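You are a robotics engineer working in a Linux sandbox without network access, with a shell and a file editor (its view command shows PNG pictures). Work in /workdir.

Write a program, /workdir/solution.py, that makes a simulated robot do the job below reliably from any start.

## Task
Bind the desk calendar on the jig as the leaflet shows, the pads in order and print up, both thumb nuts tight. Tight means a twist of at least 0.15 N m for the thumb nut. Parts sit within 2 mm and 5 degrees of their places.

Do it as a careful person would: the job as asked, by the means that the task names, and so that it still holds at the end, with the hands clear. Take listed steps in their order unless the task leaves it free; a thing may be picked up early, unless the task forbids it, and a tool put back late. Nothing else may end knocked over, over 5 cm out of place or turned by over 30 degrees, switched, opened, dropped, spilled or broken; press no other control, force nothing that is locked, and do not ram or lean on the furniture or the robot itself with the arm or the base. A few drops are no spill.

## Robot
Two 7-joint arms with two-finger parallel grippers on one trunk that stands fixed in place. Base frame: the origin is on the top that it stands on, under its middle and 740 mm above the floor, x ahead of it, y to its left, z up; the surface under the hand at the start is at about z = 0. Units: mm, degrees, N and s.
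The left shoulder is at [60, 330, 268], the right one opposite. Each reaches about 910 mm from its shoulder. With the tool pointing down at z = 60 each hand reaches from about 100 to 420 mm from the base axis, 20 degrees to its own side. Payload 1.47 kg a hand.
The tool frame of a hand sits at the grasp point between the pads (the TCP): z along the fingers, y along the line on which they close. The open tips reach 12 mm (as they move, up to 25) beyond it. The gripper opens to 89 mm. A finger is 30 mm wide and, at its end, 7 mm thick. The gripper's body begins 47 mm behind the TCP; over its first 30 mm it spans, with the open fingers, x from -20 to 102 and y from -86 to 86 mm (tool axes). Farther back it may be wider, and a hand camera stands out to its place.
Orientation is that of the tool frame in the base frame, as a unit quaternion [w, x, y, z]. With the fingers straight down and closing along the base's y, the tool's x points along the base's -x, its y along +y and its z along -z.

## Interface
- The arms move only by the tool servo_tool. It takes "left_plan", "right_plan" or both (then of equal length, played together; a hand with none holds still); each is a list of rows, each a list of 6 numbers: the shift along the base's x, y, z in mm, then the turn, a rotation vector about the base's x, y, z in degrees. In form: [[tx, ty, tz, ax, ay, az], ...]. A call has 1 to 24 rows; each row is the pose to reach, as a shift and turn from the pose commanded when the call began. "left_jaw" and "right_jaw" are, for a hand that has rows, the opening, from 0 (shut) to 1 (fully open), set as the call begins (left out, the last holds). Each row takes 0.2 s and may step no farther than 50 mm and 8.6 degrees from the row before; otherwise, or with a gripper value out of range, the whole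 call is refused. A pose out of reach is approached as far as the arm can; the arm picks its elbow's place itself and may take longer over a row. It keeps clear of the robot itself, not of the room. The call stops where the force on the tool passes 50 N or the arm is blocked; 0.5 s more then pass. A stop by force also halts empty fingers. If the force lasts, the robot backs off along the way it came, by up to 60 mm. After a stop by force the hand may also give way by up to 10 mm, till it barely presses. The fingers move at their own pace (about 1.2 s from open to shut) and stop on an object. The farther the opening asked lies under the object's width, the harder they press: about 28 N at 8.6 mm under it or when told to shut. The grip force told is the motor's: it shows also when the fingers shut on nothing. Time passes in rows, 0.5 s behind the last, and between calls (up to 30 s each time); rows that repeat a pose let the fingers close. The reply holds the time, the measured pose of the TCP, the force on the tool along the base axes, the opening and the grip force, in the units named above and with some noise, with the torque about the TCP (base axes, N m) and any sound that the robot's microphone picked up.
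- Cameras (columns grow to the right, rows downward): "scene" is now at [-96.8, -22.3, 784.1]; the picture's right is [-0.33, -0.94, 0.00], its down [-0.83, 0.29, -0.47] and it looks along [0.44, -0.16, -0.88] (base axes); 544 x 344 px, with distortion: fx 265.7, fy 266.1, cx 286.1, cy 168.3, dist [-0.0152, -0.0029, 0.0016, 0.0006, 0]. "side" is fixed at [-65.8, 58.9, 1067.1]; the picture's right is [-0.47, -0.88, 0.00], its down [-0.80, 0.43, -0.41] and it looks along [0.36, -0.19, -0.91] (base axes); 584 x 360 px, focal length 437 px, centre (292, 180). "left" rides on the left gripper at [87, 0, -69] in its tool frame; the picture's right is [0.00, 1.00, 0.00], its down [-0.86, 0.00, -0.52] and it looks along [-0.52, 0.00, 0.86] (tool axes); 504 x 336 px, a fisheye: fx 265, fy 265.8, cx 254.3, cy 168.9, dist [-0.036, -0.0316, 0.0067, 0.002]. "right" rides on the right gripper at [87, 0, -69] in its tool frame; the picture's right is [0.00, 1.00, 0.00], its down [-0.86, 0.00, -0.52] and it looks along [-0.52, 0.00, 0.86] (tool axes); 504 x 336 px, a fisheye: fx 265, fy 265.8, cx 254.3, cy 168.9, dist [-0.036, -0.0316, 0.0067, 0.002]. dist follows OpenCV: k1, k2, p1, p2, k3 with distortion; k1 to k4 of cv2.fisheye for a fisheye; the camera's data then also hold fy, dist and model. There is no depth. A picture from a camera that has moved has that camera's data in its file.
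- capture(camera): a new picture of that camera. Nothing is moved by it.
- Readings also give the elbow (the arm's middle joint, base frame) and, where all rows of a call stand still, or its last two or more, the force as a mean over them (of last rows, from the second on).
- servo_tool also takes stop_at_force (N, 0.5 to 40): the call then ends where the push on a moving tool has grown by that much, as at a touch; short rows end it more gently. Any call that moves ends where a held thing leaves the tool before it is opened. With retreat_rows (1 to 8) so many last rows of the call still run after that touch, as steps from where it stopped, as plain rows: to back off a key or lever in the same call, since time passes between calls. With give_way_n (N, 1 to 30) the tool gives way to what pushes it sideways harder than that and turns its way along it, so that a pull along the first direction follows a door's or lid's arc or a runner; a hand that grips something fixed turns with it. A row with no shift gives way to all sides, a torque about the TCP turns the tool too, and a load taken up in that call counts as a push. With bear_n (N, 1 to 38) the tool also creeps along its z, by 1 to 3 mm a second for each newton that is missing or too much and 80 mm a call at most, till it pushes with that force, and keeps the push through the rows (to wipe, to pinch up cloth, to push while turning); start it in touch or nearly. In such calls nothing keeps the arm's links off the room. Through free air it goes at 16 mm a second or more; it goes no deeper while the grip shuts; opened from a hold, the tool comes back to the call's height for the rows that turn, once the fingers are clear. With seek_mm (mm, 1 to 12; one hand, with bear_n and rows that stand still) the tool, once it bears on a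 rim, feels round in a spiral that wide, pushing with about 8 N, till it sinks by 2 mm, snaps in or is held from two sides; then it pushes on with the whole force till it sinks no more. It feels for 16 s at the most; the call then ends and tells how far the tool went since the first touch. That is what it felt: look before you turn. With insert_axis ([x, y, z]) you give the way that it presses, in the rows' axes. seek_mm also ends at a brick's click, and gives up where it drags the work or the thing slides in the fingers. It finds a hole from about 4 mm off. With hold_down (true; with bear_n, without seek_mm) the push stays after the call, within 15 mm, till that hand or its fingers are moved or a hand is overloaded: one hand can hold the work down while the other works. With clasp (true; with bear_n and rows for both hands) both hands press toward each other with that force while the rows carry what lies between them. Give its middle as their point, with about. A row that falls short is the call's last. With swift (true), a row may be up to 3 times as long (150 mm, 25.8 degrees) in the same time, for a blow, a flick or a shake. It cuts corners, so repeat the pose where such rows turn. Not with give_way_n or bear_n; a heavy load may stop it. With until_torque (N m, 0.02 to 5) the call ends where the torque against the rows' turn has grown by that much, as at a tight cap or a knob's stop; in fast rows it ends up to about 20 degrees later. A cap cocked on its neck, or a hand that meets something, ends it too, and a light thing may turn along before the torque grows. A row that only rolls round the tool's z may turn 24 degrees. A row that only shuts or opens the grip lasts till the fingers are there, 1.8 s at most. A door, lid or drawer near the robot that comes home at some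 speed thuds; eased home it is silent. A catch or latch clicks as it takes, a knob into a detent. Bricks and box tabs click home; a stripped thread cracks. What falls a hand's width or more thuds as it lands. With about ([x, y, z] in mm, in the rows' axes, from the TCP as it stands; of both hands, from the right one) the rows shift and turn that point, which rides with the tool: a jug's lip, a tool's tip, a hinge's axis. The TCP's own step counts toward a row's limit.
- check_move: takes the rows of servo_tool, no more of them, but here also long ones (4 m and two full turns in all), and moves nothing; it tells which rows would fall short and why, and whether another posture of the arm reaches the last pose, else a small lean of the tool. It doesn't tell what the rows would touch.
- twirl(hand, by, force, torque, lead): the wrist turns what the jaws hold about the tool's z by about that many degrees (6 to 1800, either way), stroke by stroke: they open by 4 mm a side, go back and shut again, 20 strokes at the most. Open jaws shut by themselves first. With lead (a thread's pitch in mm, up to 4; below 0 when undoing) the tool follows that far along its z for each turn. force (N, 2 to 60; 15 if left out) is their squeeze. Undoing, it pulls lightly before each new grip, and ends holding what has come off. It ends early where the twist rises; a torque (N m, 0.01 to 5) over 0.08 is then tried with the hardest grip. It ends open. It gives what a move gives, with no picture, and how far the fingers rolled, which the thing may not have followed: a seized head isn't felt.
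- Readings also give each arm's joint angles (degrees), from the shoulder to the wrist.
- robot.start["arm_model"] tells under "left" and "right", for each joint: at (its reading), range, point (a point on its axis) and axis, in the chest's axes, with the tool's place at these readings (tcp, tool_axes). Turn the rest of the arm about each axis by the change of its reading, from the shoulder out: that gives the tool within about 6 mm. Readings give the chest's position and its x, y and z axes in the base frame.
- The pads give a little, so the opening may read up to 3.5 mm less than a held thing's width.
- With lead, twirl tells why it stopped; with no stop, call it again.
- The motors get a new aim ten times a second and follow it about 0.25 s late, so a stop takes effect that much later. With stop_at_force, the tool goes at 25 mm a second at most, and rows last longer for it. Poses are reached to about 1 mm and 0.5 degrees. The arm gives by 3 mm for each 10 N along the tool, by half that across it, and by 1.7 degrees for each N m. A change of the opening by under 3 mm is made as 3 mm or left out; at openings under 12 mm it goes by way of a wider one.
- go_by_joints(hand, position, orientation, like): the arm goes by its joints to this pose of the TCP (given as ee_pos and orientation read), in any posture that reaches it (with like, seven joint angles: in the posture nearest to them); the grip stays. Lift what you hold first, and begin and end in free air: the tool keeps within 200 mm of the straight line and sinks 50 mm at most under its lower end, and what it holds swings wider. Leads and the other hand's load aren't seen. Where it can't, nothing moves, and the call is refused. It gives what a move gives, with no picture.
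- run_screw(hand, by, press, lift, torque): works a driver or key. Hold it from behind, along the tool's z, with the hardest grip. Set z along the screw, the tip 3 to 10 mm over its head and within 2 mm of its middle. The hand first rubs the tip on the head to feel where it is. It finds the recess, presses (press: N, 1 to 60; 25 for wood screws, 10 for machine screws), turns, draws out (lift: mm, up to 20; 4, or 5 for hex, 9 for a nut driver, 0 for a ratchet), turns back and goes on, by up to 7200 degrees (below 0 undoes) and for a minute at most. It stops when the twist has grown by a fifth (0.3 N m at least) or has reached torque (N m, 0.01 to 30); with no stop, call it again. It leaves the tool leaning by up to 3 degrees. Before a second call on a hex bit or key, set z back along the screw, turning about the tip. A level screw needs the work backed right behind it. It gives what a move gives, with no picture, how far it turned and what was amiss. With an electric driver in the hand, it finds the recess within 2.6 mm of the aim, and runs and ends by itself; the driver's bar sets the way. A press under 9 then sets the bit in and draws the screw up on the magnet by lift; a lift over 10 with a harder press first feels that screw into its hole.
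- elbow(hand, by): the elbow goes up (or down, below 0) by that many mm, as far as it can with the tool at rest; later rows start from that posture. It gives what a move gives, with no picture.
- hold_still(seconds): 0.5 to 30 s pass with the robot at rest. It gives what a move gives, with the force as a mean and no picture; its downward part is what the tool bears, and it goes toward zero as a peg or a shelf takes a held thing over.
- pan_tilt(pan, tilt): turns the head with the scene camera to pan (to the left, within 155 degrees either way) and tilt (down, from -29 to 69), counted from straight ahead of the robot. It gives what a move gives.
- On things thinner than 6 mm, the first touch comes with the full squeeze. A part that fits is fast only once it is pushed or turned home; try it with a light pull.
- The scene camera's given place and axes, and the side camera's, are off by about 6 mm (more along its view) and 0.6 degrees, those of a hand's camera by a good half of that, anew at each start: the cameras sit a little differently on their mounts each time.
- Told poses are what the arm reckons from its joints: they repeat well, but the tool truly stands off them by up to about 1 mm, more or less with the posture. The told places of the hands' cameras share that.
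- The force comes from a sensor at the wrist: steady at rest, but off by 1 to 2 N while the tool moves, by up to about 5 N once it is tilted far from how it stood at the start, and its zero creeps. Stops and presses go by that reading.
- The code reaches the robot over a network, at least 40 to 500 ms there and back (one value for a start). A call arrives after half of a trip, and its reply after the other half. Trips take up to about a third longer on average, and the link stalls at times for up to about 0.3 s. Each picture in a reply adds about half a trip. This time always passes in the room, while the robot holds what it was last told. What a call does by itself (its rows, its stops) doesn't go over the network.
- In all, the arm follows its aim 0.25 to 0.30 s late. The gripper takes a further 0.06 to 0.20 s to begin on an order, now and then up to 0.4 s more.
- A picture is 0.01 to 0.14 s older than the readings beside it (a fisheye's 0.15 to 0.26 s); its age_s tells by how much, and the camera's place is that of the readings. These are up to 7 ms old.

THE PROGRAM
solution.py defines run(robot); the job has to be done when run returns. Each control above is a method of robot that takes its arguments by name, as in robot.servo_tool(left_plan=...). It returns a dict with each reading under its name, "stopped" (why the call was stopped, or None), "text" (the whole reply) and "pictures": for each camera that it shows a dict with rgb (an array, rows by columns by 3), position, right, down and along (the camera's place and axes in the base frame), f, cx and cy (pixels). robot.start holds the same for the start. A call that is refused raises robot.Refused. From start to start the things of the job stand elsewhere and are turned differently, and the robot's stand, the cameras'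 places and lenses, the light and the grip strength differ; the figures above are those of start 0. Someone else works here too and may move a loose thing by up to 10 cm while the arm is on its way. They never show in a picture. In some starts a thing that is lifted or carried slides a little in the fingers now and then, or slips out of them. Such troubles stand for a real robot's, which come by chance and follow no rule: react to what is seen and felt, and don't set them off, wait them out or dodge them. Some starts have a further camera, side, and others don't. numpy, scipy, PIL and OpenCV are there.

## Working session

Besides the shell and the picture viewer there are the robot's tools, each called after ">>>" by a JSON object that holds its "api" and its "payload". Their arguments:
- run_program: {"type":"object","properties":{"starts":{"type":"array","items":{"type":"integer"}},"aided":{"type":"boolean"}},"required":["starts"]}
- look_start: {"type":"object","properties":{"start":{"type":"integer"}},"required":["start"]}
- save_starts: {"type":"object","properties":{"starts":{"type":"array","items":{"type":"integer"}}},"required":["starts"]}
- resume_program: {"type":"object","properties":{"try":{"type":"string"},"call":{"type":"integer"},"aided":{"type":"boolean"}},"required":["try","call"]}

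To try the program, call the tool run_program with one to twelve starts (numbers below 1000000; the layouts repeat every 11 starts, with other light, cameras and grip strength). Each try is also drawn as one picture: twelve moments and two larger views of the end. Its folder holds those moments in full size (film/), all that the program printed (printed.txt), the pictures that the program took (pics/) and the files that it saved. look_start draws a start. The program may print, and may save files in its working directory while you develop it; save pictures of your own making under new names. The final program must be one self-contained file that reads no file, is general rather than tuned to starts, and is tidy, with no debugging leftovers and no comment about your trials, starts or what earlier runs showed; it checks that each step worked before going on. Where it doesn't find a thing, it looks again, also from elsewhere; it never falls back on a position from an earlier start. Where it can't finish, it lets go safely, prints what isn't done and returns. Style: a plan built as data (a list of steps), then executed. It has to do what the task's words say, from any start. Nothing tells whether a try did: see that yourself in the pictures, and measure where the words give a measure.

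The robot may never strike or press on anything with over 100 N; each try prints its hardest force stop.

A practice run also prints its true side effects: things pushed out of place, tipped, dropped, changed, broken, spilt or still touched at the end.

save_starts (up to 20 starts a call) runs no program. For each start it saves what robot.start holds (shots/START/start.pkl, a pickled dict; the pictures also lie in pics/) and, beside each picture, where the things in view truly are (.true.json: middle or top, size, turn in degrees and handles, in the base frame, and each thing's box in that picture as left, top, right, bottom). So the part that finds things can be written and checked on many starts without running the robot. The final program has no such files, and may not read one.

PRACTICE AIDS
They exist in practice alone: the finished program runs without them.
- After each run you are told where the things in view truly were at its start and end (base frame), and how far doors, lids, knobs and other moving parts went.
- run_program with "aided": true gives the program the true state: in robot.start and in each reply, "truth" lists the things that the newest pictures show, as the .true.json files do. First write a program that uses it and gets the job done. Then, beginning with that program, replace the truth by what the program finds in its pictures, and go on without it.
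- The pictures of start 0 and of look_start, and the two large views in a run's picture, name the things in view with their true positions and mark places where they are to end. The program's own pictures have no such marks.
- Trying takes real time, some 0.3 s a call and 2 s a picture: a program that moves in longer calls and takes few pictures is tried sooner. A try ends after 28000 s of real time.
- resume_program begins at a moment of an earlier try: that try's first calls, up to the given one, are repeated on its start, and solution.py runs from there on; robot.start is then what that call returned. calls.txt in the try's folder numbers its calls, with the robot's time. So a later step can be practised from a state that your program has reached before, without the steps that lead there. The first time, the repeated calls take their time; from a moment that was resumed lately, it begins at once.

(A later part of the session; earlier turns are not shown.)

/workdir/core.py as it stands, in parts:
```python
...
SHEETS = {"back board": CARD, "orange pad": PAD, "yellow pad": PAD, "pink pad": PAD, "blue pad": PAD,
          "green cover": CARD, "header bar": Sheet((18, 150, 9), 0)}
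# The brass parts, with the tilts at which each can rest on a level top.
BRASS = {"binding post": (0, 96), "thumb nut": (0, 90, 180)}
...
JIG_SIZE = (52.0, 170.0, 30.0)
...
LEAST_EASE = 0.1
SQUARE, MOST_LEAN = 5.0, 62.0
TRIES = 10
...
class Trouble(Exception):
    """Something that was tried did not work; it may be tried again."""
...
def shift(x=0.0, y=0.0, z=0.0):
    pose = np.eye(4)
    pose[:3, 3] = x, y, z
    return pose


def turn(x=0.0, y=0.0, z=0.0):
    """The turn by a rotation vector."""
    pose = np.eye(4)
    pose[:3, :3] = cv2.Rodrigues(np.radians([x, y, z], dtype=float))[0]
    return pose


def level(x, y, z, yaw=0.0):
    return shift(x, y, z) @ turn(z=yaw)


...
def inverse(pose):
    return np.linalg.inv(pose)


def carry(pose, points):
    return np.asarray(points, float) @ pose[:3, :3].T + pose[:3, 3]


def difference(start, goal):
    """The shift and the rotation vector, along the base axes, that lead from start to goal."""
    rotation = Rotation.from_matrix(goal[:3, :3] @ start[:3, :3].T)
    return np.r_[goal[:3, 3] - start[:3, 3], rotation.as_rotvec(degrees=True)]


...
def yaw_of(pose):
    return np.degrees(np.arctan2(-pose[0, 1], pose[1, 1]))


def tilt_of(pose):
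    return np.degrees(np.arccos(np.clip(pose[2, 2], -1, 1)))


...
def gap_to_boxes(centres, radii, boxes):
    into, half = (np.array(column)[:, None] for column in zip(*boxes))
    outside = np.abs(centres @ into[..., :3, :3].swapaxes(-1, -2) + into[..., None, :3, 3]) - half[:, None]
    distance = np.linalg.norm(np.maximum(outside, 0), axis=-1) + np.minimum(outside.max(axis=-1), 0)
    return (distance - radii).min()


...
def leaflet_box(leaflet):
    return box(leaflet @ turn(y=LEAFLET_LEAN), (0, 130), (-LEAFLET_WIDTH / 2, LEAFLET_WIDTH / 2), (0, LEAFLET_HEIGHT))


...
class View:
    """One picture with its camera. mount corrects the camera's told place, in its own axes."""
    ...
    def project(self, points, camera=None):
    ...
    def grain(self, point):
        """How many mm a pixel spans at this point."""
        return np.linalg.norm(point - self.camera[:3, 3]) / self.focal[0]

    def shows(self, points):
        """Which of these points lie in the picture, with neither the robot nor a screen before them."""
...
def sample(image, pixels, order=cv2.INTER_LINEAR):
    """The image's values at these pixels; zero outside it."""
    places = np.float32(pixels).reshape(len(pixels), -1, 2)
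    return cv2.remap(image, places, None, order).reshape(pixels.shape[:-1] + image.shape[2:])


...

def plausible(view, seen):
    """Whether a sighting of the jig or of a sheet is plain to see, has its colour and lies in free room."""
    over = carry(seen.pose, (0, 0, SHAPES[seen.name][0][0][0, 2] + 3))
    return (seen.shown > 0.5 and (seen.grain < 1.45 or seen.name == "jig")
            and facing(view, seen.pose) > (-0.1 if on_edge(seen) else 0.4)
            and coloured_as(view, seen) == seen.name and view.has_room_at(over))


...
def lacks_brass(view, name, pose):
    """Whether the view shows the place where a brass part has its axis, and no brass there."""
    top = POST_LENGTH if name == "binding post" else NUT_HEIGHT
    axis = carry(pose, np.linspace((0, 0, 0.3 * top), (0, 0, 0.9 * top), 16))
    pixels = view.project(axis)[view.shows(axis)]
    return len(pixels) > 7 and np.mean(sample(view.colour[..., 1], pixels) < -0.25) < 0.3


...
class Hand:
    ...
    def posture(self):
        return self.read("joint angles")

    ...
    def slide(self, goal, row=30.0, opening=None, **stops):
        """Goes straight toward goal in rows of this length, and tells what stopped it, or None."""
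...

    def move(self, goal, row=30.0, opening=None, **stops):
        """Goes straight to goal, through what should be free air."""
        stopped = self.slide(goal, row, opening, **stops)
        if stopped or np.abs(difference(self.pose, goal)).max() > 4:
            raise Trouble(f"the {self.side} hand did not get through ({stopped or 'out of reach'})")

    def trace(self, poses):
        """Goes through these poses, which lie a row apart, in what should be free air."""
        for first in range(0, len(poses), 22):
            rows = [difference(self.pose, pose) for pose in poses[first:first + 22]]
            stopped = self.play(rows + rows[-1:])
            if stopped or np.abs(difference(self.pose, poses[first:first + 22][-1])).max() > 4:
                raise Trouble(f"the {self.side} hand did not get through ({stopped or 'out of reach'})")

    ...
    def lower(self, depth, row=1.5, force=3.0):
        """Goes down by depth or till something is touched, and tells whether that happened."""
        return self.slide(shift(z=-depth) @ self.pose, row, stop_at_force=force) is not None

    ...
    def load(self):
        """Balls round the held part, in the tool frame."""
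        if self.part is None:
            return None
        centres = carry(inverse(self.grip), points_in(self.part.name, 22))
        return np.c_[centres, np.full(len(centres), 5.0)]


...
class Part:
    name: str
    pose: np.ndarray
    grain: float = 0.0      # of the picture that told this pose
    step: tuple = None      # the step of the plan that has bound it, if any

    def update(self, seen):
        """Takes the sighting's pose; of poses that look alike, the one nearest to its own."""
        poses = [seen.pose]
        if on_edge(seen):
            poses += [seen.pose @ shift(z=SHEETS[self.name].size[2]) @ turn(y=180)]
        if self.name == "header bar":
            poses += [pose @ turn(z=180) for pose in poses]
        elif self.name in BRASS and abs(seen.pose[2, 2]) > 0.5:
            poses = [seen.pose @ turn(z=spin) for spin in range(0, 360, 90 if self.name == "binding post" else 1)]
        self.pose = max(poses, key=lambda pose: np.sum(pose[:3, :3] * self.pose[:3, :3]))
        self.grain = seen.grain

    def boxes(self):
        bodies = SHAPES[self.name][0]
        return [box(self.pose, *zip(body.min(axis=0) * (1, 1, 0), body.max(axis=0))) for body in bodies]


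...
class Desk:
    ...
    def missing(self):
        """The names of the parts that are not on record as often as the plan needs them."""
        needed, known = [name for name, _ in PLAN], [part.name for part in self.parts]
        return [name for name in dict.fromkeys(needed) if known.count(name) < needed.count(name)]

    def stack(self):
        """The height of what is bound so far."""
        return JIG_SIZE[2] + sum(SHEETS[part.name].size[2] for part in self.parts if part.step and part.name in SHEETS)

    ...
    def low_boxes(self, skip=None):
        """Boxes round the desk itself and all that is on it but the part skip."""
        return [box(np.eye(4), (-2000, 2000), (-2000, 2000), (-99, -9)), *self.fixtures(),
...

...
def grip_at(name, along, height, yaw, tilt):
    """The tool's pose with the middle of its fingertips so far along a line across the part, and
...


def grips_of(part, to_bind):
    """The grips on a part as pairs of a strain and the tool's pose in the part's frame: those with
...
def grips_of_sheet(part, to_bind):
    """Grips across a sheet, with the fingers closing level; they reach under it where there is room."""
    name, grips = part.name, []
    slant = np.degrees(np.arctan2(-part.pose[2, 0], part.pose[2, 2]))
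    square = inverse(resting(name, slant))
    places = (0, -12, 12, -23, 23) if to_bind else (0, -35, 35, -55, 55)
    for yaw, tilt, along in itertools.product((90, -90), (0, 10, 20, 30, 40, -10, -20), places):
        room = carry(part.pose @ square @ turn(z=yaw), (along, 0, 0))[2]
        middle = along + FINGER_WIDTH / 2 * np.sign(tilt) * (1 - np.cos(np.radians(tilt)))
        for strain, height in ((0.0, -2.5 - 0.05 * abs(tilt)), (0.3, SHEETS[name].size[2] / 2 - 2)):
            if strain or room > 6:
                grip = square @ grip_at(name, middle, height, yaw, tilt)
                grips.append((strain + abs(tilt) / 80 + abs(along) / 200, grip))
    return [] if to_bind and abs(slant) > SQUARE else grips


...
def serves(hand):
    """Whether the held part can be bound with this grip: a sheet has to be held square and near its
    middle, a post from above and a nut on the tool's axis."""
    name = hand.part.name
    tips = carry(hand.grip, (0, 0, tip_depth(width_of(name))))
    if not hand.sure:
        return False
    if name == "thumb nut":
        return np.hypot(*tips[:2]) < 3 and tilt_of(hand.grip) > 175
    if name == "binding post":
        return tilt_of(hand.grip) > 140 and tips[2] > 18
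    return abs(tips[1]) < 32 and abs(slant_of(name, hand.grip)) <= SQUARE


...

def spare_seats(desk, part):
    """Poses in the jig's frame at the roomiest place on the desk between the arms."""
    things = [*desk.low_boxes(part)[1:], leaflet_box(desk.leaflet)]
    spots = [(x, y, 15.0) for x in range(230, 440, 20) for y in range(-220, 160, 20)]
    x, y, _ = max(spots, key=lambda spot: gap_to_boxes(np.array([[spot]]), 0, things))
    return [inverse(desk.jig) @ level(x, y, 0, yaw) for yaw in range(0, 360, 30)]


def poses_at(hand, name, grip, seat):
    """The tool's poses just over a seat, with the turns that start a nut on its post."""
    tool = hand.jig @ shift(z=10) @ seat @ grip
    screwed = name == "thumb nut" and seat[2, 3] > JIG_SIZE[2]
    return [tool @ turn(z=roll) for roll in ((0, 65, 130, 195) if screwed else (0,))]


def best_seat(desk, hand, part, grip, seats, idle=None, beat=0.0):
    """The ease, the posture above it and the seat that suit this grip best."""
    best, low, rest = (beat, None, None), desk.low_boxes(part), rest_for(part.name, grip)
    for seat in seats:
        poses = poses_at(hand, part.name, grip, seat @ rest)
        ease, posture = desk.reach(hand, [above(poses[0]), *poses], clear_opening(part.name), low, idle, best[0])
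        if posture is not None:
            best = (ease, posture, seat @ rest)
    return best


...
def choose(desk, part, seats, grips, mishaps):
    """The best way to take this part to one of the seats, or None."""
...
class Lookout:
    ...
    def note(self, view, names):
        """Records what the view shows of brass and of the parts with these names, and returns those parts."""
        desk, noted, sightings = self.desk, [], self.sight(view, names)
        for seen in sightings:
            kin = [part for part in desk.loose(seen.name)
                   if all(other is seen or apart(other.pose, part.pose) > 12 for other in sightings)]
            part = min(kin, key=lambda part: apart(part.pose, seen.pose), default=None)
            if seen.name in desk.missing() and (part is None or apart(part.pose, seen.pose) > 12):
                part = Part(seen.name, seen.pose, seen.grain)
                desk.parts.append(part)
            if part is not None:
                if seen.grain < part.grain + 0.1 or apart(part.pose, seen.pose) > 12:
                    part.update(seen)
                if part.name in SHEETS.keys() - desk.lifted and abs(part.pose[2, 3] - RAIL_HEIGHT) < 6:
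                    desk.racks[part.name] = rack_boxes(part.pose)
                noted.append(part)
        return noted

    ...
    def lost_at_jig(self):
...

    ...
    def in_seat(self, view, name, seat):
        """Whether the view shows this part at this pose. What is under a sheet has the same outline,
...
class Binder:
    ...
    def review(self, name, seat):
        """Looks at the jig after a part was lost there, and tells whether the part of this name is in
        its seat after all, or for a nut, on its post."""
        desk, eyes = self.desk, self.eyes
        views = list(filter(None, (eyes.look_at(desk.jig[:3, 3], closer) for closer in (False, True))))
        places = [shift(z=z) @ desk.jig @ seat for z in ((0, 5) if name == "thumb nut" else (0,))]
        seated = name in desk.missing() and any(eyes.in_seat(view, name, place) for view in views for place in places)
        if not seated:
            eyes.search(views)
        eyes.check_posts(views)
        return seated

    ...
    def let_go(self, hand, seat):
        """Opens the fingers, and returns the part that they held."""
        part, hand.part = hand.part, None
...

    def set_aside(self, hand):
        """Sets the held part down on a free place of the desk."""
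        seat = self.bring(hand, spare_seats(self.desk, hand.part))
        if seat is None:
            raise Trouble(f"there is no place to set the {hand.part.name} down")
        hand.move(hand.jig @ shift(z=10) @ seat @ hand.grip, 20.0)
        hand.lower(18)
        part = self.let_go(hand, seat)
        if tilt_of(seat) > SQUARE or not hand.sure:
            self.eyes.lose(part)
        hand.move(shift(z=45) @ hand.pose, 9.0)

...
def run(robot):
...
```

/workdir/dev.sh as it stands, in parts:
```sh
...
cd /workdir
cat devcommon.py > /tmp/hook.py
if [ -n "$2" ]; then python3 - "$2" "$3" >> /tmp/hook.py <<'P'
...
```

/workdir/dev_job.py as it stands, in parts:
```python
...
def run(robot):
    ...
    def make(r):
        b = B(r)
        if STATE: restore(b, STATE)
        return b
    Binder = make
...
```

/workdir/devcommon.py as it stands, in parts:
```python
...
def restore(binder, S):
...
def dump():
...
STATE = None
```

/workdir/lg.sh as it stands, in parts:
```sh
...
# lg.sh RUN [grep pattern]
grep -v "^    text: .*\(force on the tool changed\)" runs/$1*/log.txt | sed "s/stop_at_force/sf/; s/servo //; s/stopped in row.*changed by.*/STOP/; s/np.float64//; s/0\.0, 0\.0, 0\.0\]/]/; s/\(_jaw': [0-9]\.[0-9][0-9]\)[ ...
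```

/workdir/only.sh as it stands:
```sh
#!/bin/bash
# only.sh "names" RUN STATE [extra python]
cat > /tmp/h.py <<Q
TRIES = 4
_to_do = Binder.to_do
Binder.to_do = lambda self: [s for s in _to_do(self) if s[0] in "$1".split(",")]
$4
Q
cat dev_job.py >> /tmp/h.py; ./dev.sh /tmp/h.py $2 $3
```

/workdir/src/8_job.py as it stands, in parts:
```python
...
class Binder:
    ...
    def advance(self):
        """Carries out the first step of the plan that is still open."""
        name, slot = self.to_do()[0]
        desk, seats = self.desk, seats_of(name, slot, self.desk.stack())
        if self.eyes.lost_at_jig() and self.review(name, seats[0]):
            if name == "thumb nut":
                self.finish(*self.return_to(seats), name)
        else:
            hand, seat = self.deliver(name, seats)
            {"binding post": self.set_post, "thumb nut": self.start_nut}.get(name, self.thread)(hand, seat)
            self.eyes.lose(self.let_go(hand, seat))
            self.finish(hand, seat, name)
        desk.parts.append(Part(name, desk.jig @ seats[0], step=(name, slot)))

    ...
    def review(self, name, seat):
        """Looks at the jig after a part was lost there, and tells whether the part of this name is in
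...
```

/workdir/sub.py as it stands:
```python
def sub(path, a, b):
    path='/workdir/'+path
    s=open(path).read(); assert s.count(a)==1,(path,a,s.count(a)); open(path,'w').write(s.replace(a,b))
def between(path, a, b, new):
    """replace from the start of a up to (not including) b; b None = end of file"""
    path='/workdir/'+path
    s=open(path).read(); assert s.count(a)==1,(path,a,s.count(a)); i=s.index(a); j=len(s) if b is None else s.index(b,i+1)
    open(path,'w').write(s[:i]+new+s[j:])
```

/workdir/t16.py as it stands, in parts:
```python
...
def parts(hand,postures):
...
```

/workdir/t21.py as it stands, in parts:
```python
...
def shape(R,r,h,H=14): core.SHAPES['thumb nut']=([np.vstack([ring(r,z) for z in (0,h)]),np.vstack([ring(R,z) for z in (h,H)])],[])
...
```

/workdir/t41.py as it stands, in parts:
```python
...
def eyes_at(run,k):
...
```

```bash
cd /workdir && python3 - <<'E'
from sub import *
sub('src/8_job.py','if self.eyes.lost_at_jig() and self.review(','if desk.missing() and self.eyes.lost_at_jig() and self.review(')
E
sed -i 's/^TRIES = 4/TRIES = 6/' only.sh; ./only.sh "binding post,back board" 032_start133 5
```

```text
runs/032_start133 ('bind', 'back board', None) call 136
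```

>>> {"api": "resume_program", "payload": {"try": "032_start133", "call": 136, "aided": true}}

```text
start 133: the program ran to its end; ended at 2071 s after 1223 calls; force stops 0; side effects: none; picture: runs/033_start133/film.png
truly, at the start (base frame, mm): back board middle [329.0, -464.0, 19.0], turned -104.0 degrees; orange pad middle [241.0, 255.0, 20.0], turned -99.0 degrees; yellow pad middle [419.0, -486.0, 20.0], turned -104.0 degrees; pink pad middle [425.0, 225.0, 20.0], turned -99.0 degrees; blue pad middle [238.0, -442.0, 20.0], turned -104.0 degrees; green cover middle [333.0, 240.0, 19.0], turned -99.0 degrees; walnut header bar middle [354.0, -1.0, 5.0], turned -113.0 degrees; binding post middle [346.0, -188.0, 25.0], turned 123.0 degrees; binding post middle [199.0, -21.0, 25.0], turned 57.0 degrees; thumb nut middle [149.0, -281.0, 7.0], turned 55.0 degrees; thumb nut middle [401.0, -283.0, 7.0], turned -42.0 degrees; leaflet middle [573.0, -106.0, 133.0], turned -88.0 degrees; pad board middle [329.0, -464.0, 9.0], turned -104.0 degrees; scented candle middle [603.0, 160.0, 600.0], turned -93.0 degrees; pocket notebook middle [597.0, -580.0, 6.0], turned -86.0 degrees; scented candle middle [610.0, 267.0, 600.0], turned -80.0 degrees
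truly, at the end (base frame, mm): back board middle [236.0, 43.0, 2.0], turned -60.0 degrees; orange pad middle [241.0, 255.0, 20.0], turned -99.0 degrees; yellow pad middle [419.0, -486.0, 20.0], turned -104.0 degrees; pink pad middle [425.0, 225.0, 20.0], turned -99.0 degrees; blue pad middle [238.0, -442.0, 20.0], turned -104.0 degrees; green cover middle [333.0, 240.0, 19.0], turned -99.0 degrees; walnut header bar middle [354.0, -1.0, 5.0], turned -113.0 degrees; binding post middle [300.0, -130.0, 51.0], turned 90.0 degrees; binding post middle [414.0, -181.0, 5.0], turned 180.0 degrees; thumb nut middle [149.0, -281.0, 7.0], turned 55.0 degrees; thumb nut middle [401.0, -283.0, 7.0], turned -42.0 degrees; pad board middle [333.0, 240.0, 9.0], turned -99.0 degrees; pad board middle [329.0, -464.0, 9.0], turned -104.0 degrees; twine ball middle [627.0, 390.0, 37.0], turned -86.0 degrees; pocket notebook middle [597.0, -580.0, 6.0], turned -86.0 degrees; scented candle middle [610.0, 267.0, 600.0], turned -80.0 degrees
Setback: the back board is not seen in its place.
Setback: a post has been knocked out of its pocket.
Setback: the right hand did not get through (out of reach).
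Setback: the binding post is no longer where it was.
Setback: the binding post does not lie as it was last seen.
Setback: no grip on the binding post serves.
Setback: a post has been knocked out of its pocket.
Setback: the binding post is no longer where it was.
Setback: no grip on the binding post serves.
Setback: the binding post slipped out of the fingers.
Setback: the binding post slipped out of the fingers.
Setback: no grip on the binding post serves.
Setback: no grip on the binding post serves.
Setback: no grip on the binding post serves.
Giving up: a step failed 6 times.
Not yet bound: binding post, back board.
calls 1359 views 232 time 2071.0 cpu 181
```

```bash
cd /workdir; grep "seen binding\|seen back\|choose\|=====\|TROUBLE\|inspect\|in_seat\|locate" runs/033_start133/log.txt | sed 's/np.float64//; s/\[-[0-9., -]*\])$//; s/binding //' | cut -c1-175 | head -110
```

```text
    seen back board (262.6 -173.0 30.0 | 0.0 0.0 1.9) grain 1.05 sup 0.94
===== 0 ('advance', 'back board', None) call 140 cpu 9 wall 305
    choose back board (262.6 -173.0 30.0 | 0.0 0.0 1.9) ('right', (0.5), '(262.6 -173.0 49.1 | 0.0 -0.0 91.9)', 
    seen back board (262.2 -173.3 29.9 | 0.0 0.0 1.8) grain 0.80 sup 0.92
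    seen back board (262.1 -173.9 30.0 | 0.0 -1.8 1.8) grain 0.58 sup 0.86
    fit inspect back board (261.2 -174.2 52.5 | -0.0 -0.5 2.1) d [ 0.69  0.7  -0.44  0.06  0.98  0.16] shown 0.82 sup 0.87 open 0.95 miss 0.35
===== 1 ('thread',) call 153 cpu 16 wall 343
    fit inspect back board (282.1 -174.4 88.3 | 0.1 0.4 0.1) d [ 0.07  0.04  0.17  0.13  0.65 -0.01] shown 0.82 sup 0.86 open 0.93 miss 0.35
    fit in_seat back board (283.4 -174.6 30.6 | 0.6 -1.9 -0.0) d [ 0.82 -0.05  0.6   0.63 -1.92  0.08] shown 1.00 sup 0.62 open 0.50 miss 0.72
!!! TROUBLE the back board is not seen in its place
===== 2 ('advance', 'back board', None) call 180 cpu 16 wall 405
    fit in_seat back board (284.5 -174.2 31.1 | 0.0 -0.1 -0.0) d [ 1.93  0.38  1.09  0.02 -0.13  0.09] shown 1.00 sup 0.60 open 0.54 miss 0.77
    fit in_seat back board (284.4 -174.3 30.8 | 0.6 0.1 -0.2) d [ 1.85  0.25  0.75  0.57  0.06 -0.05] shown 1.00 sup 0.67 open 0.15 miss 0.73
!!! TROUBLE a post has been knocked out of its pocket
===== 3 ('advance', 'post', 0) call 186 cpu 17 wall 413
    fit in_seat post (300.8 -129.7 26.1 | -0.3 0.3 -0.1) d [ 0.13 -0.07  0.14 -0.25  0.26  0.03] shown 1.00 sup 0.23 open 0.00 miss 1.20
    fit in_seat post (300.8 -127.9 26.7 | -0.5 -0.2 -0.2) d [ 0.19  1.75  0.69 -0.51 -0.22 -0.09] shown 1.00 sup 0.12 open 0.00 miss 1.36
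    seen post (310.5 -128.4 39.4 | 179.8 41.7 -179.7) grain 1.01 sup 0.92
    seen back board (276.9 -173.9 30.1 | 0.0 0.0 -0.2) grain 1.03 sup 0.89
    seen post (316.7 -127.7 30.3 | 180.0 54.8 -154.7) grain 1.01 sup 1.00
    seen post (316.0 -221.8 30.3 | -179.9 55.7 155.2) grain 1.00 sup 1.00
    choose back board (276.9 -173.9 30.1 | 0.0 0.0 -0.2) ('right', (0.62), '(276.9 -173.9 49.2 | 0.0 -0.0 89.8)', 
    seen back board (276.9 -173.8 30.1 | 0.0 0.0 -0.1) grain 0.80 sup 0.84
    seen back board (276.7 -174.0 30.2 | 0.0 0.0 -0.2) grain 0.58 sup 0.86
!!! TROUBLE the right hand did not get through (out of reach)
===== 4 ('advance', 'post', 0) call 204 cpu 40 wall 486
    seen back board (238.1 43.0 -0.2 | 0.0 0.0 30.3) grain 1.26 sup 0.99
    choose post (316.7 -127.7 30.3 | 180.0 54.8 -154.7) None
    choose post (316.7 -127.7 30.3 | 180.0 54.8 -154.7) ('left', (0.25), '(347.3 -113.2 32.1 | 0.0 15.0 25.3)', 
    fit locate post (316.4 -127.1 30.4 | 180.0 54.6 -155.1) d [-0.31  0.62  0.1  -0.07  0.14 -0.35] shown 0.84 sup 0.19 open 0.00 miss 1.23
!!! TROUBLE the post is no longer where it was
===== 5 ('advance', 'post', 0) call 283 cpu 102 wall 756
    fit in_seat post (301.0 -129.8 26.4 | -1.2 -0.7 -0.2) d [ 0.37 -0.19  0.36 -1.17 -0.71 -0.1 ] shown 1.00 sup 0.67 open 0.00 miss 0.68
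===== 6 ('advance', 'post', 1) call 289 cpu 103 wall 765
    choose post (316.0 -221.8 30.3 | -179.9 55.7 155.2) None
    choose post (316.0 -221.8 30.3 | -179.9 55.7 155.2) ('left', (0.25), '(341.1 -233.4 29.5 | 0.0 -0.0 155.1)', 
    fit locate post (314.3 -221.1 29.9 | 179.3 53.3 176.2) d [-1.78  0.67 -0.4   1.03  2.23 21.65] shown 0.85 sup 0.62 open 0.00 miss 0.72
    seen post (314.3 -221.1 29.9 | 179.3 53.3 176.2) grain 0.82 sup 0.62
!!! TROUBLE the post does not lie as it was last seen
===== 7 ('advance', 'post', 1) call 293 cpu 103 wall 771
    choose post (314.3 -221.1 29.9 | 179.3 53.3 176.2) None
    choose post (314.3 -221.1 29.9 | 179.3 53.3 176.2) ('left', (0.3), '(341.3 -222.6 28.3 | 0.4 0.0 -3.2)', 
    fit locate post (310.9 -222.1 29.9 | 179.0 46.2 180.0) d [-3.4  -1.02 -0.02  0.4   7.05  3.94] shown 0.65 sup 0.86 open 0.00 miss 0.48
    seen post (310.9 -222.1 29.9 | 179.0 46.2 180.0) grain 0.73 sup 0.86
    fit locate post (311.4 -221.7 31.6 | 179.0 46.8 178.4) d [ 0.51  0.47  1.69  0.01 -0.58 -1.5 ] shown 0.67 sup 0.64 open 0.00 miss 0.70
    seen post (311.4 -221.7 31.6 | 179.0 46.8 178.4) grain 0.44 sup 0.64
    fit inspect post (312.5 -221.1 57.1 | 178.4 47.6 174.0) d [ 1.09  0.04  0.21  0.23 -0.81 -4.  ] shown 0.09 sup 0.67 open 0.00 miss 0.39
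    seen post (377.3 -180.3 7.2 | 180.0 84.0 179.3) grain 1.08 sup 1.00
    choose post (377.3 -180.3 7.2 | 180.0 84.0 179.3) None
    choose post (377.3 -180.3 7.2 | 180.0 84.0 179.3) ('left', (0.3), '(415.1 -180.8 28.3 | 0.0 15.0 -0.7)', 
    fit locate post (376.3 -180.4 7.2 | 180.0 84.0 179.0) d [-1.03 -0.11 -0.09  0.   -0.   -0.28] shown 1.00 sup 1.00 open 0.00 miss 0.31
    seen post (376.3 -180.4 7.2 | 180.0 84.0 179.0) grain 0.86 sup 1.00
    fit locate post (376.9 -180.7 7.2 | 180.0 84.0 179.4) d [ 0.58 -0.22  0.06 -0.   -0.    0.34] shown 1.00 sup 1.00 open 0.00 miss 0.16
    seen post (376.9 -180.7 7.2 | 180.0 84.0 179.4) grain 0.54 sup 1.00
    fit inspect post (376.8 -180.3 31.4 | -175.2 83.5 -176.4) d [ 0.41  0.06 -0.58 -0.54  0.64 -0.56] shown 0.55 sup 1.00 open 0.00 miss 0.17
    seen post (391.0 -181.7 7.3 | 180.0 84.0 -177.9) grain 1.10 sup 1.00
    choose post (391.0 -181.7 7.3 | 180.0 84.0 -177.9) None
    choose post (391.0 -181.7 7.3 | 180.0 84.0 -177.9) ('left', (0.3), '(422.3 -180.5 25.3 | 0.0 0.0 2.1)', 
    fit locate post (390.6 -181.6 7.2 | -180.0 84.0 -178.3) d [-0.35  0.15 -0.05  0.   -0.   -0.41] shown 1.00 sup 1.00 open 0.00 miss 0.28
    seen post (390.6 -181.6 7.2 | -180.0 84.0 -178.3) grain 0.81 sup 1.00
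    fit locate post (391.4 -181.6 7.1 | -180.0 84.0 -178.1) d [ 0.77 -0.03 -0.11 -0.    0.    0.18] shown 1.00 sup 0.98 open 0.00 miss 0.36
    seen post (391.4 -181.6 7.1 | -180.0 84.0 -178.1) grain 0.49 sup 0.98
    fit inspect post (391.1 -181.3 30.9 | -175.0 84.1 -174.3) d [ 0.45 -0.01 -0.82 -0.63 -0.1  -1.14] shown 0.56 sup 0.86 open 0.00 miss 0.38
    seen post (388.9 -181.0 7.3 | -180.0 84.0 -178.0) grain 1.10 sup 0.98
    choose post (388.9 -181.0 7.3 | -180.0 84.0 -178.0) None
    choose post (388.9 -181.0 7.3 | -180.0 84.0 -178.0) ('left', (0.3), '(420.2 -179.9 25.3 | 0.0 0.0 2.0)', 
    fit locate post (388.4 -180.8 7.2 | -180.0 84.0 -178.1) d [-0.48  0.25 -0.05 -0.   -0.   -0.11] shown 1.00 sup 1.00 open 0.00 miss 0.21
    seen post (388.4 -180.8 7.2 | -180.0 84.0 -178.1) grain 0.81 sup 1.00
    fit locate post (388.8 -181.0 7.1 | -180.0 84.0 -178.2) d [ 0.37 -0.22 -0.12  0.   -0.   -0.09] shown 1.00 sup 0.98 open 0.00 miss 0.33
    seen post (388.8 -181.0 7.1 | -180.0 84.0 -178.2) grain 0.49 sup 0.98
    fit inspect post (389.3 -181.4 30.2 | 178.9 84.5 -179.3) d [ 0.66 -0.26 -0.69  0.12 -0.52 -0.09] shown 0.54 sup 0.91 open 0.00 miss 0.27
    seen post (389.3 -179.9 7.3 | 180.0 84.0 -179.9) grain 1.10 sup 0.98
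    choose post (389.3 -179.9 7.3 | 180.0 84.0 -179.9) None
    choose post (389.3 -179.9 7.3 | 180.0 84.0 -179.9) ('left', (0.3), '(420.7 -179.8 25.3 | 0.0 -0.0 0.1)', 
    fit locate post (388.8 -179.8 7.2 | -180.0 84.0 -179.8) d [-0.48  0.04 -0.07 -0.    0.    0.06] shown 1.00 sup 1.00 open 0.00 miss 0.23
    seen post (388.8 -179.8 7.2 | -180.0 84.0 -179.8) grain 0.81 sup 1.00
    fit locate post (389.1 -179.1 7.0 | -180.0 84.0 -179.8) d [ 0.28  0.78 -0.23 -0.    0.   -0.01] shown 1.00 sup 0.97 open 0.00 miss 0.28
    seen post (389.1 -179.1 7.0 | -180.0 84.0 -179.8) grain 0.49 sup 0.97
    fit inspect post (389.4 -178.6 30.5 | 176.2 82.7 177.1) d [ 0.28  0.01 -0.46  0.35  1.28  0.82] shown 0.56 sup 0.93 open 0.00 miss 0.30
    seen post (390.1 -180.5 7.2 | 180.0 84.0 179.2) grain 1.10 sup 0.96
    choose post (390.1 -180.5 7.2 | 180.0 84.0 179.2) None
    choose post (390.1 -180.5 7.2 | 180.0 84.0 179.2) ('left', (0.3), '(421.4 -180.9 25.3 | 0.0 -0.0 -0.8)', 
    fit locate post (389.6 -180.3 7.2 | -180.0 84.0 178.7) d [-0.44  0.2  -0.01 -0.   -0.   -0.58] shown 1.00 sup 1.00 open 0.00 miss 0.20
    seen post (389.6 -180.3 7.2 | -180.0 84.0 178.7) grain 0.81 sup 1.00
    fit locate post (389.8 -180.2 7.0 | 180.0 84.0 178.7) d [ 0.22  0.13 -0.21 -0.   -0.    0.01] shown 1.00 sup 0.97 open 0.00 miss 0.28
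    seen post (389.8 -180.2 7.0 | 180.0 84.0 178.7) grain 0.49 sup 0.97
    fit inspect post (390.0 -180.4 31.0 | -171.1 84.2 -173.2) d [ 0.43  0.05 -0.85 -0.9  -0.23 -0.73] shown 0.56 sup 0.90 open 0.00 miss 0.32
    seen post (389.0 -181.2 7.2 | -180.0 84.0 -177.8) grain 1.10 sup 1.00
    choose post (389.0 -181.2 7.2 | -180.0 84.0 -177.8) None
    choose post (389.0 -181.2 7.2 | -180.0 84.0 -177.8) ('left', (0.3), '(420.3 -180.0 25.3 | 0.0 -0.0 2.2)', 
    fit locate post (388.5 -180.9 7.2 | -180.0 84.0 -178.2) d [-0.51  0.27 -0.05 -0.   -0.   -0.35] shown 1.00 sup 1.00 open 0.00 miss 0.27
    seen post (388.5 -180.9 7.2 | -180.0 84.0 -178.2) grain 0.81 sup 1.00
    fit locate post (388.7 -180.6 7.0 | -180.0 84.0 -178.2) d [ 0.29  0.31 -0.21  0.   -0.   -0.03] shown 1.00 sup 0.99 open 0.00 miss 0.29
    seen post (388.7 -180.6 7.0 | -180.0 84.0 -178.2) grain 0.49 sup 0.99
    fit inspect post (389.8 -180.1 31.3 | 175.4 84.2 178.0) d [ 1.06  0.33 -0.84  0.48 -0.18  0.79] shown 0.56 sup 0.90 open 0.00 miss 0.35
!!! TROUBLE no grip on the post serves
===== 8 ('advance', 'post', 1) call 444 cpu 118 wall 1144
    fit in_seat post (300.0 -220.8 26.3 | 0.4 -0.2 0.1) d [-0.47 -1.16  0.32  0.42 -0.16  0.18] shown 1.00 sup 0.57 open 0.00 miss 0.76
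    fit in_seat post (300.0 -220.6 28.0 | -0.5 0.1 -0.1) d [-0.45 -0.97  2.03 -0.53  0.06 -0.02] shown 1.00 sup 0.65 open 0.00 miss 0.71
    seen post (388.7 -180.8 7.2 | -180.0 84.0 179.1) grain 0.79 sup 1.00
!!! TROUBLE a post has been knocked out of its pocket
===== 9 ('advance', 'post', 0) call 451 cpu 121 wall 1159
    fit in_seat post (299.6 -129.1 26.4 | -0.0 -0.1 0.3) d [-1.02  0.48  0.42 -0.01 -0.14  0.41] shown 1.00 sup 0.37 open 0.00 miss 1.01
    fit in_seat post (301.0 -129.5 27.0 | -0.7 -0.4 0.4) d [ 0.4   0.15  0.96 -0.74 -0.42  0.49] shown 1.00 sup 0.49 open 0.00 miss 0.87
    seen post (310.4 -130.8 39.6 | -179.9 42.4 -177.4) grain 1.02 sup 0.92
    choose post (310.4 -130.8 39.6 | -179.9 42.4 -177.4) None
    choose post (310.4 -130.8 39.6 | -179.9 42.4 -177.4) ('left', (0.13), '(341.0 -129.4 37.8 | -0.1 15.0 2.6)', 
    fit locate post (309.2 -130.0 39.1 | -179.9 43.4 -178.6) d [-1.24  0.81 -0.49  0.05 -1.08 -1.21] shown 1.00 sup 0.82 open 0.00 miss 0.49
    seen post (309.2 -130.0 39.1 | -179.9 43.4 -178.6) grain 0.75 sup 0.82
    fit locate post (308.6 -129.6 39.3 | -179.9 44.1 -178.3) d [-0.56  0.4   0.23  0.02 -0.69  0.34] shown 1.00 sup 0.59 open 0.00 miss 0.75
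```

```bash
cd /workdir && grep -B7 "TROUBLE the right hand" runs/033_start133/log.txt | cut -c1-220; grep -B3 "TROUBLE the binding post slipped" runs/033_start133/log.txt | cut -c1-250; awk '/===== 9 /{c++} c>=1' runs/033_start133/log.txt | grep "choose.*left\|choose.*right\|=====\|TROUBLE" | sed 's/np.float64//; s/\[-[0-9., -]*\])$//; s/binding //' | cut -c1-150 | head -24; grep -h "fit in_seat binding" runs/024*/log.txt | awk '{print $(NF-4)}' | sort | head -5 | xargs;  grep -h "fit in_seat thumb" runs/024*/log.txt | awk '{print $(NF-4)}' | sort | head -5 | xargs
```

```text
    seen thumb nut (151.1 -280.1 -0.1 | 0.0 0.0 -4.0) grain 0.76 sup 1.00
    seen thumb nut (398.7 -283.0 -0.1 | 0.0 0.0 -9.7) grain 0.75 sup 1.00
    seen back board (276.7 -174.0 30.2 | 0.0 0.0 -0.2) grain 0.58 sup 0.86
200 344s servo r (3, [0.2, 0.0, -10.0, 0.1, -0.1, -0.1])  -> (276.8 -173.5 74.3 | 0.1 0.1 89.8) F [0.1, 0.2, -0.1] M [-0.05, 0.0, -0.01] o 71.2 
201 346s servo r (8, [-0.1, -0.5, -25.0, 0.1, -0.1, -0.1]) {'stop_at_force': 6.0} -> (277.6 -173.8 49.5 | 0.0 -0.3 89.8) F [0.4, -0.3, -0.1] M [0.02, 0.05, -0.01] o 71.2 
202 348s servo r (6, [0.0, 0.0, 0.0, 0.0, 0.0, 0.0]) {'right_jaw': 0.5280898876404494} -> (283.4 -173.8 51.7 | -0.6 -0.5 89.6) F [14.5, -6.1, 0.2] M [-0.02, -0.02, 0.12] o 55.7 
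203 350s servo r (6, [0.0, 0.0, 25.0, 0.0, 0.0, 0.0])  -> (277.0 -174.5 74.5 | -0.1 -0.1 89.6) F [0.4, -0.3, -0.3] M [0.03, 0.07, -0.02] o 55.7 
!!! TROUBLE the right hand did not get through (out of reach)
804 1286s servo l (5, [0.0, 0.0, 0.0, 0.0, 0.0, 0.0]) {'left_jaw': 0.0} -> (420.4 -180.1 25.6 | -0.1 0.1 -0.7) F [-0.1, 1.3, 2.1] M [-0.03, -0.05, 0.03] o 6.1 
805 1288s servo l (6, [0.0, 0.0, 25.0, 0.0, 0.0, 0.0])  -> (419.8 -180.8 49.9 | -0.1 0.2 -0.7) F [-0.2, 0.2, 0.0] M [-0.07, -0.01, 0.01] o 0.0 stopped in row 6 (left hand): the held thing left the tool; the commanded pose is now the measured one
    text: left joints allow a turn about the tool's z of: [70.0, -330.0] | stopped in row 6 (left hand): the held thing left the tool; the commanded pose is now the measured one
!!! TROUBLE the binding post slipped out of the fingers
--
891 capture {'camera': 'left'} view 144
    fit inspect binding post (389.1 -179.9 30.8 | 176.1 82.4 177.3) d [ 0.89 -0.5  -0.42  0.5   1.58  1.1 ] shown 0.59 sup 0.86 open 0.00 miss 0.38
892 1411s servo l (2, [0.0, 0.0, 14.9, 0.0, 0.0, 0.0])  -> (420.3 -180.1 64.8 | 0.1 0.1 0.2) F [-0.2, -0.1, -0.1] M [-0.01, -0.01, 0.01] o 0.0 
!!! TROUBLE the binding post slipped out of the fingers
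===== 9 ('advance', 'post', 0) call 451 cpu 121 wall 1159
    choose post (310.4 -130.8 39.6 | -179.9 42.4 -177.4) ('left', (0.13), '(341.0 -129.4 37.8 | -0.1 15.0 2.6)', 
!!! TROUBLE the post is no longer where it was
===== 10 ('advance', 'post', 0) call 465 cpu 124 wall 1182
    choose post (307.7 -130.4 39.5 | -179.9 44.3 -178.3) ('left', (-0.29), '(332.4 -129.7 35.2 | 0.1 -0.0 -178.3)', 
    choose post (391.0 -98.5 7.2 | 180.0 84.0 -120.0) ('left', (0.65), '(406.0 -72.6 27.9 | 0.0 -20.0 -120.0)', 
    choose post (389.7 -101.4 -0.0 | 0.0 0.0 59.3) ('left', (1.0), '(385.4 -103.9 54.8 | 0.0 0.0 -150.7)', 
===== 11 ('set_post',) call 533 cpu 134 wall 1308
===== 12 ('advance', 'post', 1) call 548 cpu 134 wall 1332
    choose post (388.4 -181.9 7.1 | 180.0 84.0 178.9) ('left', (0.3), '(419.7 -182.5 25.1 | -0.0 -0.0 -1.1)', 
    choose post (389.3 -180.8 7.3 | 180.0 84.0 -178.3) ('left', (0.3), '(420.6 -179.9 25.3 | 0.0 -0.0 1.7)', 
    choose post (389.0 -180.5 7.3 | 180.0 84.0 179.9) ('left', (0.3), '(420.4 -180.5 25.3 | 0.0 -0.0 -0.1)', 
    choose post (389.0 -180.6 7.3 | 180.0 84.0 -177.7) ('left', (0.3), '(420.4 -179.4 25.3 | 0.0 -0.0 2.3)', 
    choose post (389.0 -180.1 7.3 | 180.0 84.0 -179.3) ('left', (0.3), '(420.4 -179.7 25.3 | 0.0 0.0 0.7)', 
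    choose post (388.6 -181.3 7.2 | 180.0 84.0 179.4) ('left', (0.3), '(420.0 -181.6 25.3 | 0.0 0.0 -0.6)', 
    choose post (388.8 -181.1 7.3 | -180.0 84.0 -180.0) ('left', (0.3), '(420.2 -181.0 25.3 | 0.0 -0.0 0.0)', 
!!! TROUBLE no grip on the post serves
===== 13 ('advance', 'post', 1) call 699 cpu 142 wall 1604
    choose post (389.7 -179.6 7.2 | 180.0 84.0 179.3) ('left', (0.3), '(421.1 -180.1 25.2 | 0.0 -0.0 -0.7)', 
    choose post (389.5 -180.6 7.3 | -180.0 84.0 -177.6) ('left', (0.3), '(420.8 -179.3 25.3 | 0.0 0.0 2.4)', 
    choose post (388.5 -180.1 7.3 | -180.0 84.0 179.4) ('left', (0.3), '(419.8 -180.4 25.3 | -0.0 -0.0 -0.6)', 
    choose post (389.3 -181.5 7.3 | 180.0 84.0 179.8) ('left', (0.3), '(420.7 -181.7 25.3 | 0.0 -0.0 -0.2)', 
    choose post (388.7 -180.1 7.2 | 180.0 84.0 178.3) ('left', (0.3), '(420.1 -181.0 25.3 | 0.0 0.0 -1.7)', 
!!! TROUBLE the post slipped out of the fingers
0.75 0.82 0.84 0.84 0.84
0.72 0.78 0.87 0.89 0.89
```

```bash
cd /workdir && python3 - <<'E'
from sub import *
between('src/7a_grips.py','def spare_seats(','def poses_at(','''def spare_seats(desk, part):
    """Poses in the jig's frame at the roomiest place on the desk between the arms. As the part was
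    of no use as it lay, its own place counts as taken, and a quarter turn from there comes first."""
    things = [*desk.low_boxes()[1:], leaflet_box(desk.leaflet @ shift(-30))]
    spots = [(x, y, 15.0) for x in range(230, 440, 20) for y in range(-220, 160, 20)]
    x, y, _ = max(spots, key=lambda spot: gap_to_boxes(np.array([[spot]]), 0, things))
    return [inverse(desk.jig) @ level(x, y, 0, yaw_of(part.pose) + yaw) for yaw in range(90, 450, 30)]


''')
between('src/5_hand.py','    def move(self, goal','    def trace(','''    def move(self, goal, row=30.0, opening=None, **stops):
        """Goes straight to goal, through what should be free air."""
        for _ in range(2):
            stopped = self.slide(goal, row, opening, **stops)
            if stopped:
                break
            if np.abs(difference(self.pose, goal)).max() < 4:
                return
        raise Trouble(f"the {self.side} hand did not get through ({stopped or 'out of reach'})")

''')
sub('src/8_job.py','''        seated = name in desk.missing() and any(eyes.in_seat(view, name, place) for view in views for place in places)
''','''        places = [place for place in places if name in SHEETS or not any(lacks_brass(view, name, place) for view in views)]
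        seated = name in desk.missing() and any(eyes.in_seat(view, name, place) for view in views for place in places)
''')
sub('devcommon.py','''        if STATE: restore(b, STATE)
''','''        if STATE: restore(b, STATE); b.prepare = lambda: None
''')
E
cat src/[1-9]*.py > core.py
cat > t43.py <<'E'
# how much print shows on sheets, in the views taken on the way down to them
from vw import *
from multiprocessing import Pool
import collections
def ink(view,name,pose):
    x,y,z=SHEETS[name].size
    grid=np.stack(np.meshgrid(np.arange(-x/2+4,x/2-16,1.),np.arange(-y/2+5,y/2-4,1.),z),-1)[:,:,0]
    pts=carry(pose,grid); px=view.project(pts); sh=view.shows(pts.reshape(-1,3)).reshape(px.shape[:2])
    tone=sample(view.colour[...,2],px)
    detail=np.abs(cv2.GaussianBlur(tone,(0,0),.8)-cv2.GaussianBlur(tone,(0,0),4))
    ok=cv2.erode(np.uint8(sh),np.ones((13,13)))>0
    return (float(np.percentile(detail[ok],90)) if ok.sum()>200 else -1,ok.mean())
def job(run):
    D=pickle.load(open(run+'/views.pkl','rb')); out=[]
    for n,w in enumerate(D['views']):
        F=[(a,b) for a,b in w['fits'] if a in SHEETS and a!='header bar']; p=w['picture']
        if not F or p.get('model')!='fisheye' or n<17: continue
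        side=min(w['hands'],key=lambda h:np.linalg.norm(h[1][:3,3]-p['position'])); a,b=F[-1]
        if abs(b[0,3]-side[3][0,3]+4)<5 and abs(b[1,3]-side[3][1,3])<5 and b[2,3]<70: continue
        v=View(p,w['balls'],w['leaflet'],D['mounts'][side[0]]); out.append((run[5:],n,a,bool(side[4]),round(v.grain(b[:3,3]),2))+ink(v,a,b))
    return out
runs=sorted(glob.glob('runs/024*')+glob.glob('runs/027*')+glob.glob('runs/032*'))
with Pool(2) as P: R=sum(P.map(job,runs,1),[])
pickle.dump(R,open('/tmp/ink.pkl','wb'))
for name in SHEETS:
    for lo,hi,held in ((0,1,True),(0,.7,False),(.7,.95,False),(.95,1.5,False)):
        r=sorted((x for x in R if x[2]==name and x[3]==held and lo<x[4]<=hi and x[6]>.3),key=lambda x:x[5])
        if r: print(name,held,hi,len(r),[('%.3f'%x[5],x[0][:3]+x[0][-4:],x[1]) for x in r[:3]],'med %.3f max %.3f'%(r[len(r)//2][5],r[-1][5]))
E
python3 t43.py
```

```text
back board True 1 41 [('0.023', '032t129', 41), ('0.024', '024t125', 34), ('0.026', '024t119', 33)] med 0.034 max 0.047
back board False 0.7 23 [('0.012', '024t122', 37), ('0.013', '032t129', 40), ('0.014', '024t116', 33)] med 0.017 max 0.029
back board False 0.95 24 [('0.007', '024t122', 36), ('0.008', '024t119', 31), ('0.008', '024t121', 32)] med 0.013 max 0.031
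back board False 1.5 4 [('0.010', '024t122', 41), ('0.011', '024t122', 35), ('0.013', '027t117', 38)] med 0.013 max 0.020
orange pad True 1 37 [('0.108', '024t119', 38), ('0.110', '027t124', 43), ('0.110', '024t119', 39)] med 0.131 max 0.160
orange pad False 0.7 20 [('0.105', '032t132', 37), ('0.105', '024t122', 44), ('0.108', '024t116', 38)] med 0.128 max 0.144
orange pad False 0.95 21 [('0.090', '024t122', 43), ('0.092', '024t126', 39), ('0.093', '032t132', 36)] med 0.116 max 0.135
orange pad False 1.5 5 [('0.085', '032t131', 18), ('0.093', '024t121', 18), ('0.100', '024t123', 19)] med 0.100 max 0.110
yellow pad True 1 41 [('0.023', '032t129', 60), ('0.025', '032t129', 57), ('0.037', '032t129', 61)] med 0.114 max 0.132
yellow pad False 0.7 23 [('0.014', '032t129', 56), ('0.018', '032t129', 59), ('0.089', '024t122', 50)] med 0.108 max 0.123
yellow pad False 0.95 26 [('0.008', '032t129', 58), ('0.010', '032t129', 55), ('0.075', '032t132', 41)] med 0.096 max 0.118
yellow pad False 1.5 11 [('0.010', '032t129', 54), ('0.063', '024t122', 17), ('0.068', '032t134', 17)] med 0.072 max 0.092
pink pad True 1 38 [('0.086', '032t132', 54), ('0.089', '032t132', 55), ('0.090', '024t119', 48)] med 0.105 max 0.130
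pink pad False 0.7 20 [('0.084', '032t132', 53), ('0.084', '024t126', 54), ('0.086', '024t127', 47)] med 0.101 max 0.121
pink pad False 0.95 20 [('0.071', '024t126', 49), ('0.075', '024t126', 53), ('0.077', '024t127', 46)] med 0.090 max 0.108
pink pad False 1.5 5 [('0.054', '024t126', 18), ('0.058', '024t126', 52), ('0.071', '024t125', 19)] med 0.071 max 0.077
blue pad True 1 41 [('0.081', '024t122', 64), ('0.082', '024t122', 65), ('0.083', '024t116', 54)] med 0.102 max 0.115
blue pad False 0.7 26 [('0.077', '024t122', 63), ('0.077', '024t122', 60), ('0.080', '024t126', 59)] med 0.095 max 0.109
blue pad False 0.95 27 [('0.067', '024t122', 59), ('0.069', '024t123', 52), ('0.070', '032t132', 57)] med 0.084 max 0.095
blue pad False 1.5 3 [('0.058', '024t122', 61), ('0.081', '027t124', 71), ('0.082', '027t124', 67)] med 0.081 max 0.082
green cover True 1 38 [('0.181', '024t126', 66), ('0.183', '024t126', 65), ('0.183', '027t114', 58)] med 0.208 max 0.219
green cover False 0.7 21 [('0.179', '024t126', 64), ('0.186', '032t132', 63), ('0.187', '024t127', 57)] med 0.196 max 0.203
green cover False 0.95 20 [('0.178', '032t132', 62), ('0.178', '024t127', 56), ('0.179', '024t126', 63)] med 0.196 max 0.204
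green cover False 1.5 22 [('0.129', '024t126', 21), ('0.134', '024t121', 19), ('0.140', '024t127', 18)] med 0.165 max 0.197Traceback (most recent call last):
  File "<stdin>", line 27, in <module>
  File "/workdir/sub.py", line 3, in sub
    s=open(path).read(); assert s.count(a)==1,(path,a,s.count(a)); open(path,'w').write(s.replace(a,b))
                                ^^^^^^^^^^^^^
AssertionError: ('/workdir/devcommon.py', '        if STATE: restore(b, STATE)\n', 0)
```

```bash
cd /workdir && python3 - <<'E'
from sub import *
sub('dev_job.py','''restore(b, STATE)
''','''restore(b, STATE); b.prepare = lambda: None
''')
sub('src/4_find.py','''def plausible(view, seen):''','''def blank(view, seen):
    """Whether the upper face of a sheet is without print; None if too little of it shows."""
    across, along = np.meshgrid(np.arange(-24, 12), np.arange(-70, 71))
    face = carry(seen.pose, np.c_[across.ravel(), along.ravel(), np.full(across.size, SHEETS[seen.name].size[2])])
    tone = sample(view.colour[..., 2], view.project(face)).reshape(across.shape)
    shown = cv2.erode(np.uint8(view.shows(face).reshape(across.shape)), np.ones((13, 13))) > 0
    detail = np.abs(cv2.GaussianBlur(tone, (0, 0), 0.8) - cv2.GaussianBlur(tone, (0, 0), 4))
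    return np.percentile(detail[shown], 90) < 0.035 if shown.mean() > 0.5 and seen.grain < 1.2 else None


def plausible(view, seen):''')
sub('src/1_base.py','''# The brass parts, with''','''PRINTED = {"orange pad", "yellow pad", "pink pad", "blue pad", "green cover"}
# The brass parts, with''')
sub('src/1_base.py','''SQUARE, MOST_LEAN = 5.0, 62.0''','''SQUARE, MOST_LEAN, OVERTURN = 5.0, 62.0, 112.0''')
sub('src/5_hand.py','''    step: tuple = None      # the step of the plan that has bound it, if any
''','''    step: tuple = None      # the step of the plan that has bound it, if any
    print_down: bool = False
''')
sub('src/7b_look.py','''                noted.append(part)
''','''                if part.name in PRINTED & desk.lifted and blank(view, seen) is not None:
                    part.print_down = blank(view, seen)
                noted.append(part)
''')
sub('src/7a_grips.py','''    return [] if to_bind and abs(slant) > SQUARE else grips
''','''    if part.print_down and abs(slant) <= SQUARE:
        grips += [(-1.0, grip_at(name, 32, SHEETS[name].size[2] / 2 - 2, yaw, tilt))
                  for yaw in (90, -90) for tilt in (50, 58)]
    return [] if to_bind and (part.print_down or abs(slant) > SQUARE) else grips
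''')
sub('src/7a_grips.py','''    """Grips across a sheet, with the fingers closing level; they reach under it where there is room."""''','''    """Grips across a sheet, with the fingers closing level; they reach under it where there is room.
    A sheet that lies print down is taken near one end, with the tool leaning far, to be turned over."""''')
sub('src/7a_grips.py','''    if not hand.sure:
        return False''','''    if not hand.sure or hand.part.print_down:
        return False''')
between('src/7a_grips.py','def poses_at(','def best_seat(','''def overturning(name, grip):
    """Whether a sheet is held so as to be turned over."""
    return name in SHEETS and abs(grip[1, 2]) > 0.71


def poses_at(hand, name, grip, seat):
    """The tool's poses just over a seat, with the turns that start a nut on its post or that swing
    a sheet over its far end like a page."""
    over = hand.jig @ shift(z=10) @ seat
    if overturning(name, grip):
        way = -np.sign(grip[1, 2])
        half = way * SHEETS[name].size[1] / 2
        return [over @ shift(y=(2 * share - 1) * half) @ turn(x=way * OVERTURN * share) @ shift(y=half) @ grip
                for share in np.linspace(0, 1, 9)]
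    screwed = name == "thumb nut" and seat[2, 3] > JIG_SIZE[2]
    return [over @ grip @ turn(z=roll) for roll in ((0, 65, 130, 195) if screwed else (0,))]


''')
sub('src/8_job.py','''        hand.move(hand.jig @ shift(z=10) @ seat @ hand.grip, 20.0)
        hand.lower(18)
        part = self.let_go(hand, seat)
        if tilt_of(seat) > SQUARE or not hand.sure:
''','''        for pose in poses_at(hand, hand.part.name, hand.grip, seat):
            hand.move(pose, 20.0)
        hand.lower(18)
        part = self.let_go(hand, seat)
        if tilt_of(seat) > SQUARE or overturning(part.name, hand.grip) or not hand.sure:
''')
E
cat src/[1-9]*.py > core.py
cat > /tmp/p.py <<'E'
import sys; sys.path.insert(0,'/workdir')
from t41 import *
import time
d,e=eyes_at('032_start129',10)
for pose in (level(397,-220,0,180),level(230,20,0,-150),level(330,60,0,0),level(300,-40,0,80)):
    p=Part('yellow pad',pose,print_down=True); d.parts.append(p); t0=time.time()
    c=choose(d,p,spare_seats(d,p),grips_of(p,False),[])
    print(c and (c.hand.side,round(c.merit,2),overturning(p.name,c.grip),c.posture.round()),(d.jig@spare_seats(d,p)[0])[:2,3],'%.0fs'%(time.time()-t0)); d.parts.remove(p)
E
python3 /tmp/p.py;  ./only.sh "yellow pad" 032_start129 10
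```

```text
('right', np.float64(-0.39), np.False_, array([ -10.,  -15.,    0.,  149.,   36.,   57., -122.])) [230.  20.] 1s
('right', np.float64(1.19), np.True_, array([  33.,  -12.,    0.,  153.,   64.,   58., -133.])) [410.  20.] 2s
('left', np.float64(1.58), np.True_, array([ 94.,  37., -40.,  95.,  -6.,  97., 143.])) [230. -60.] 3s
('right', np.float64(0.48), np.False_, array([ 50., -12.,   0., 143.,  -0.,  49.,  60.])) [430.  60.] 1sruns/032_start129 ('bind', 'yellow pad', None) call 228
```

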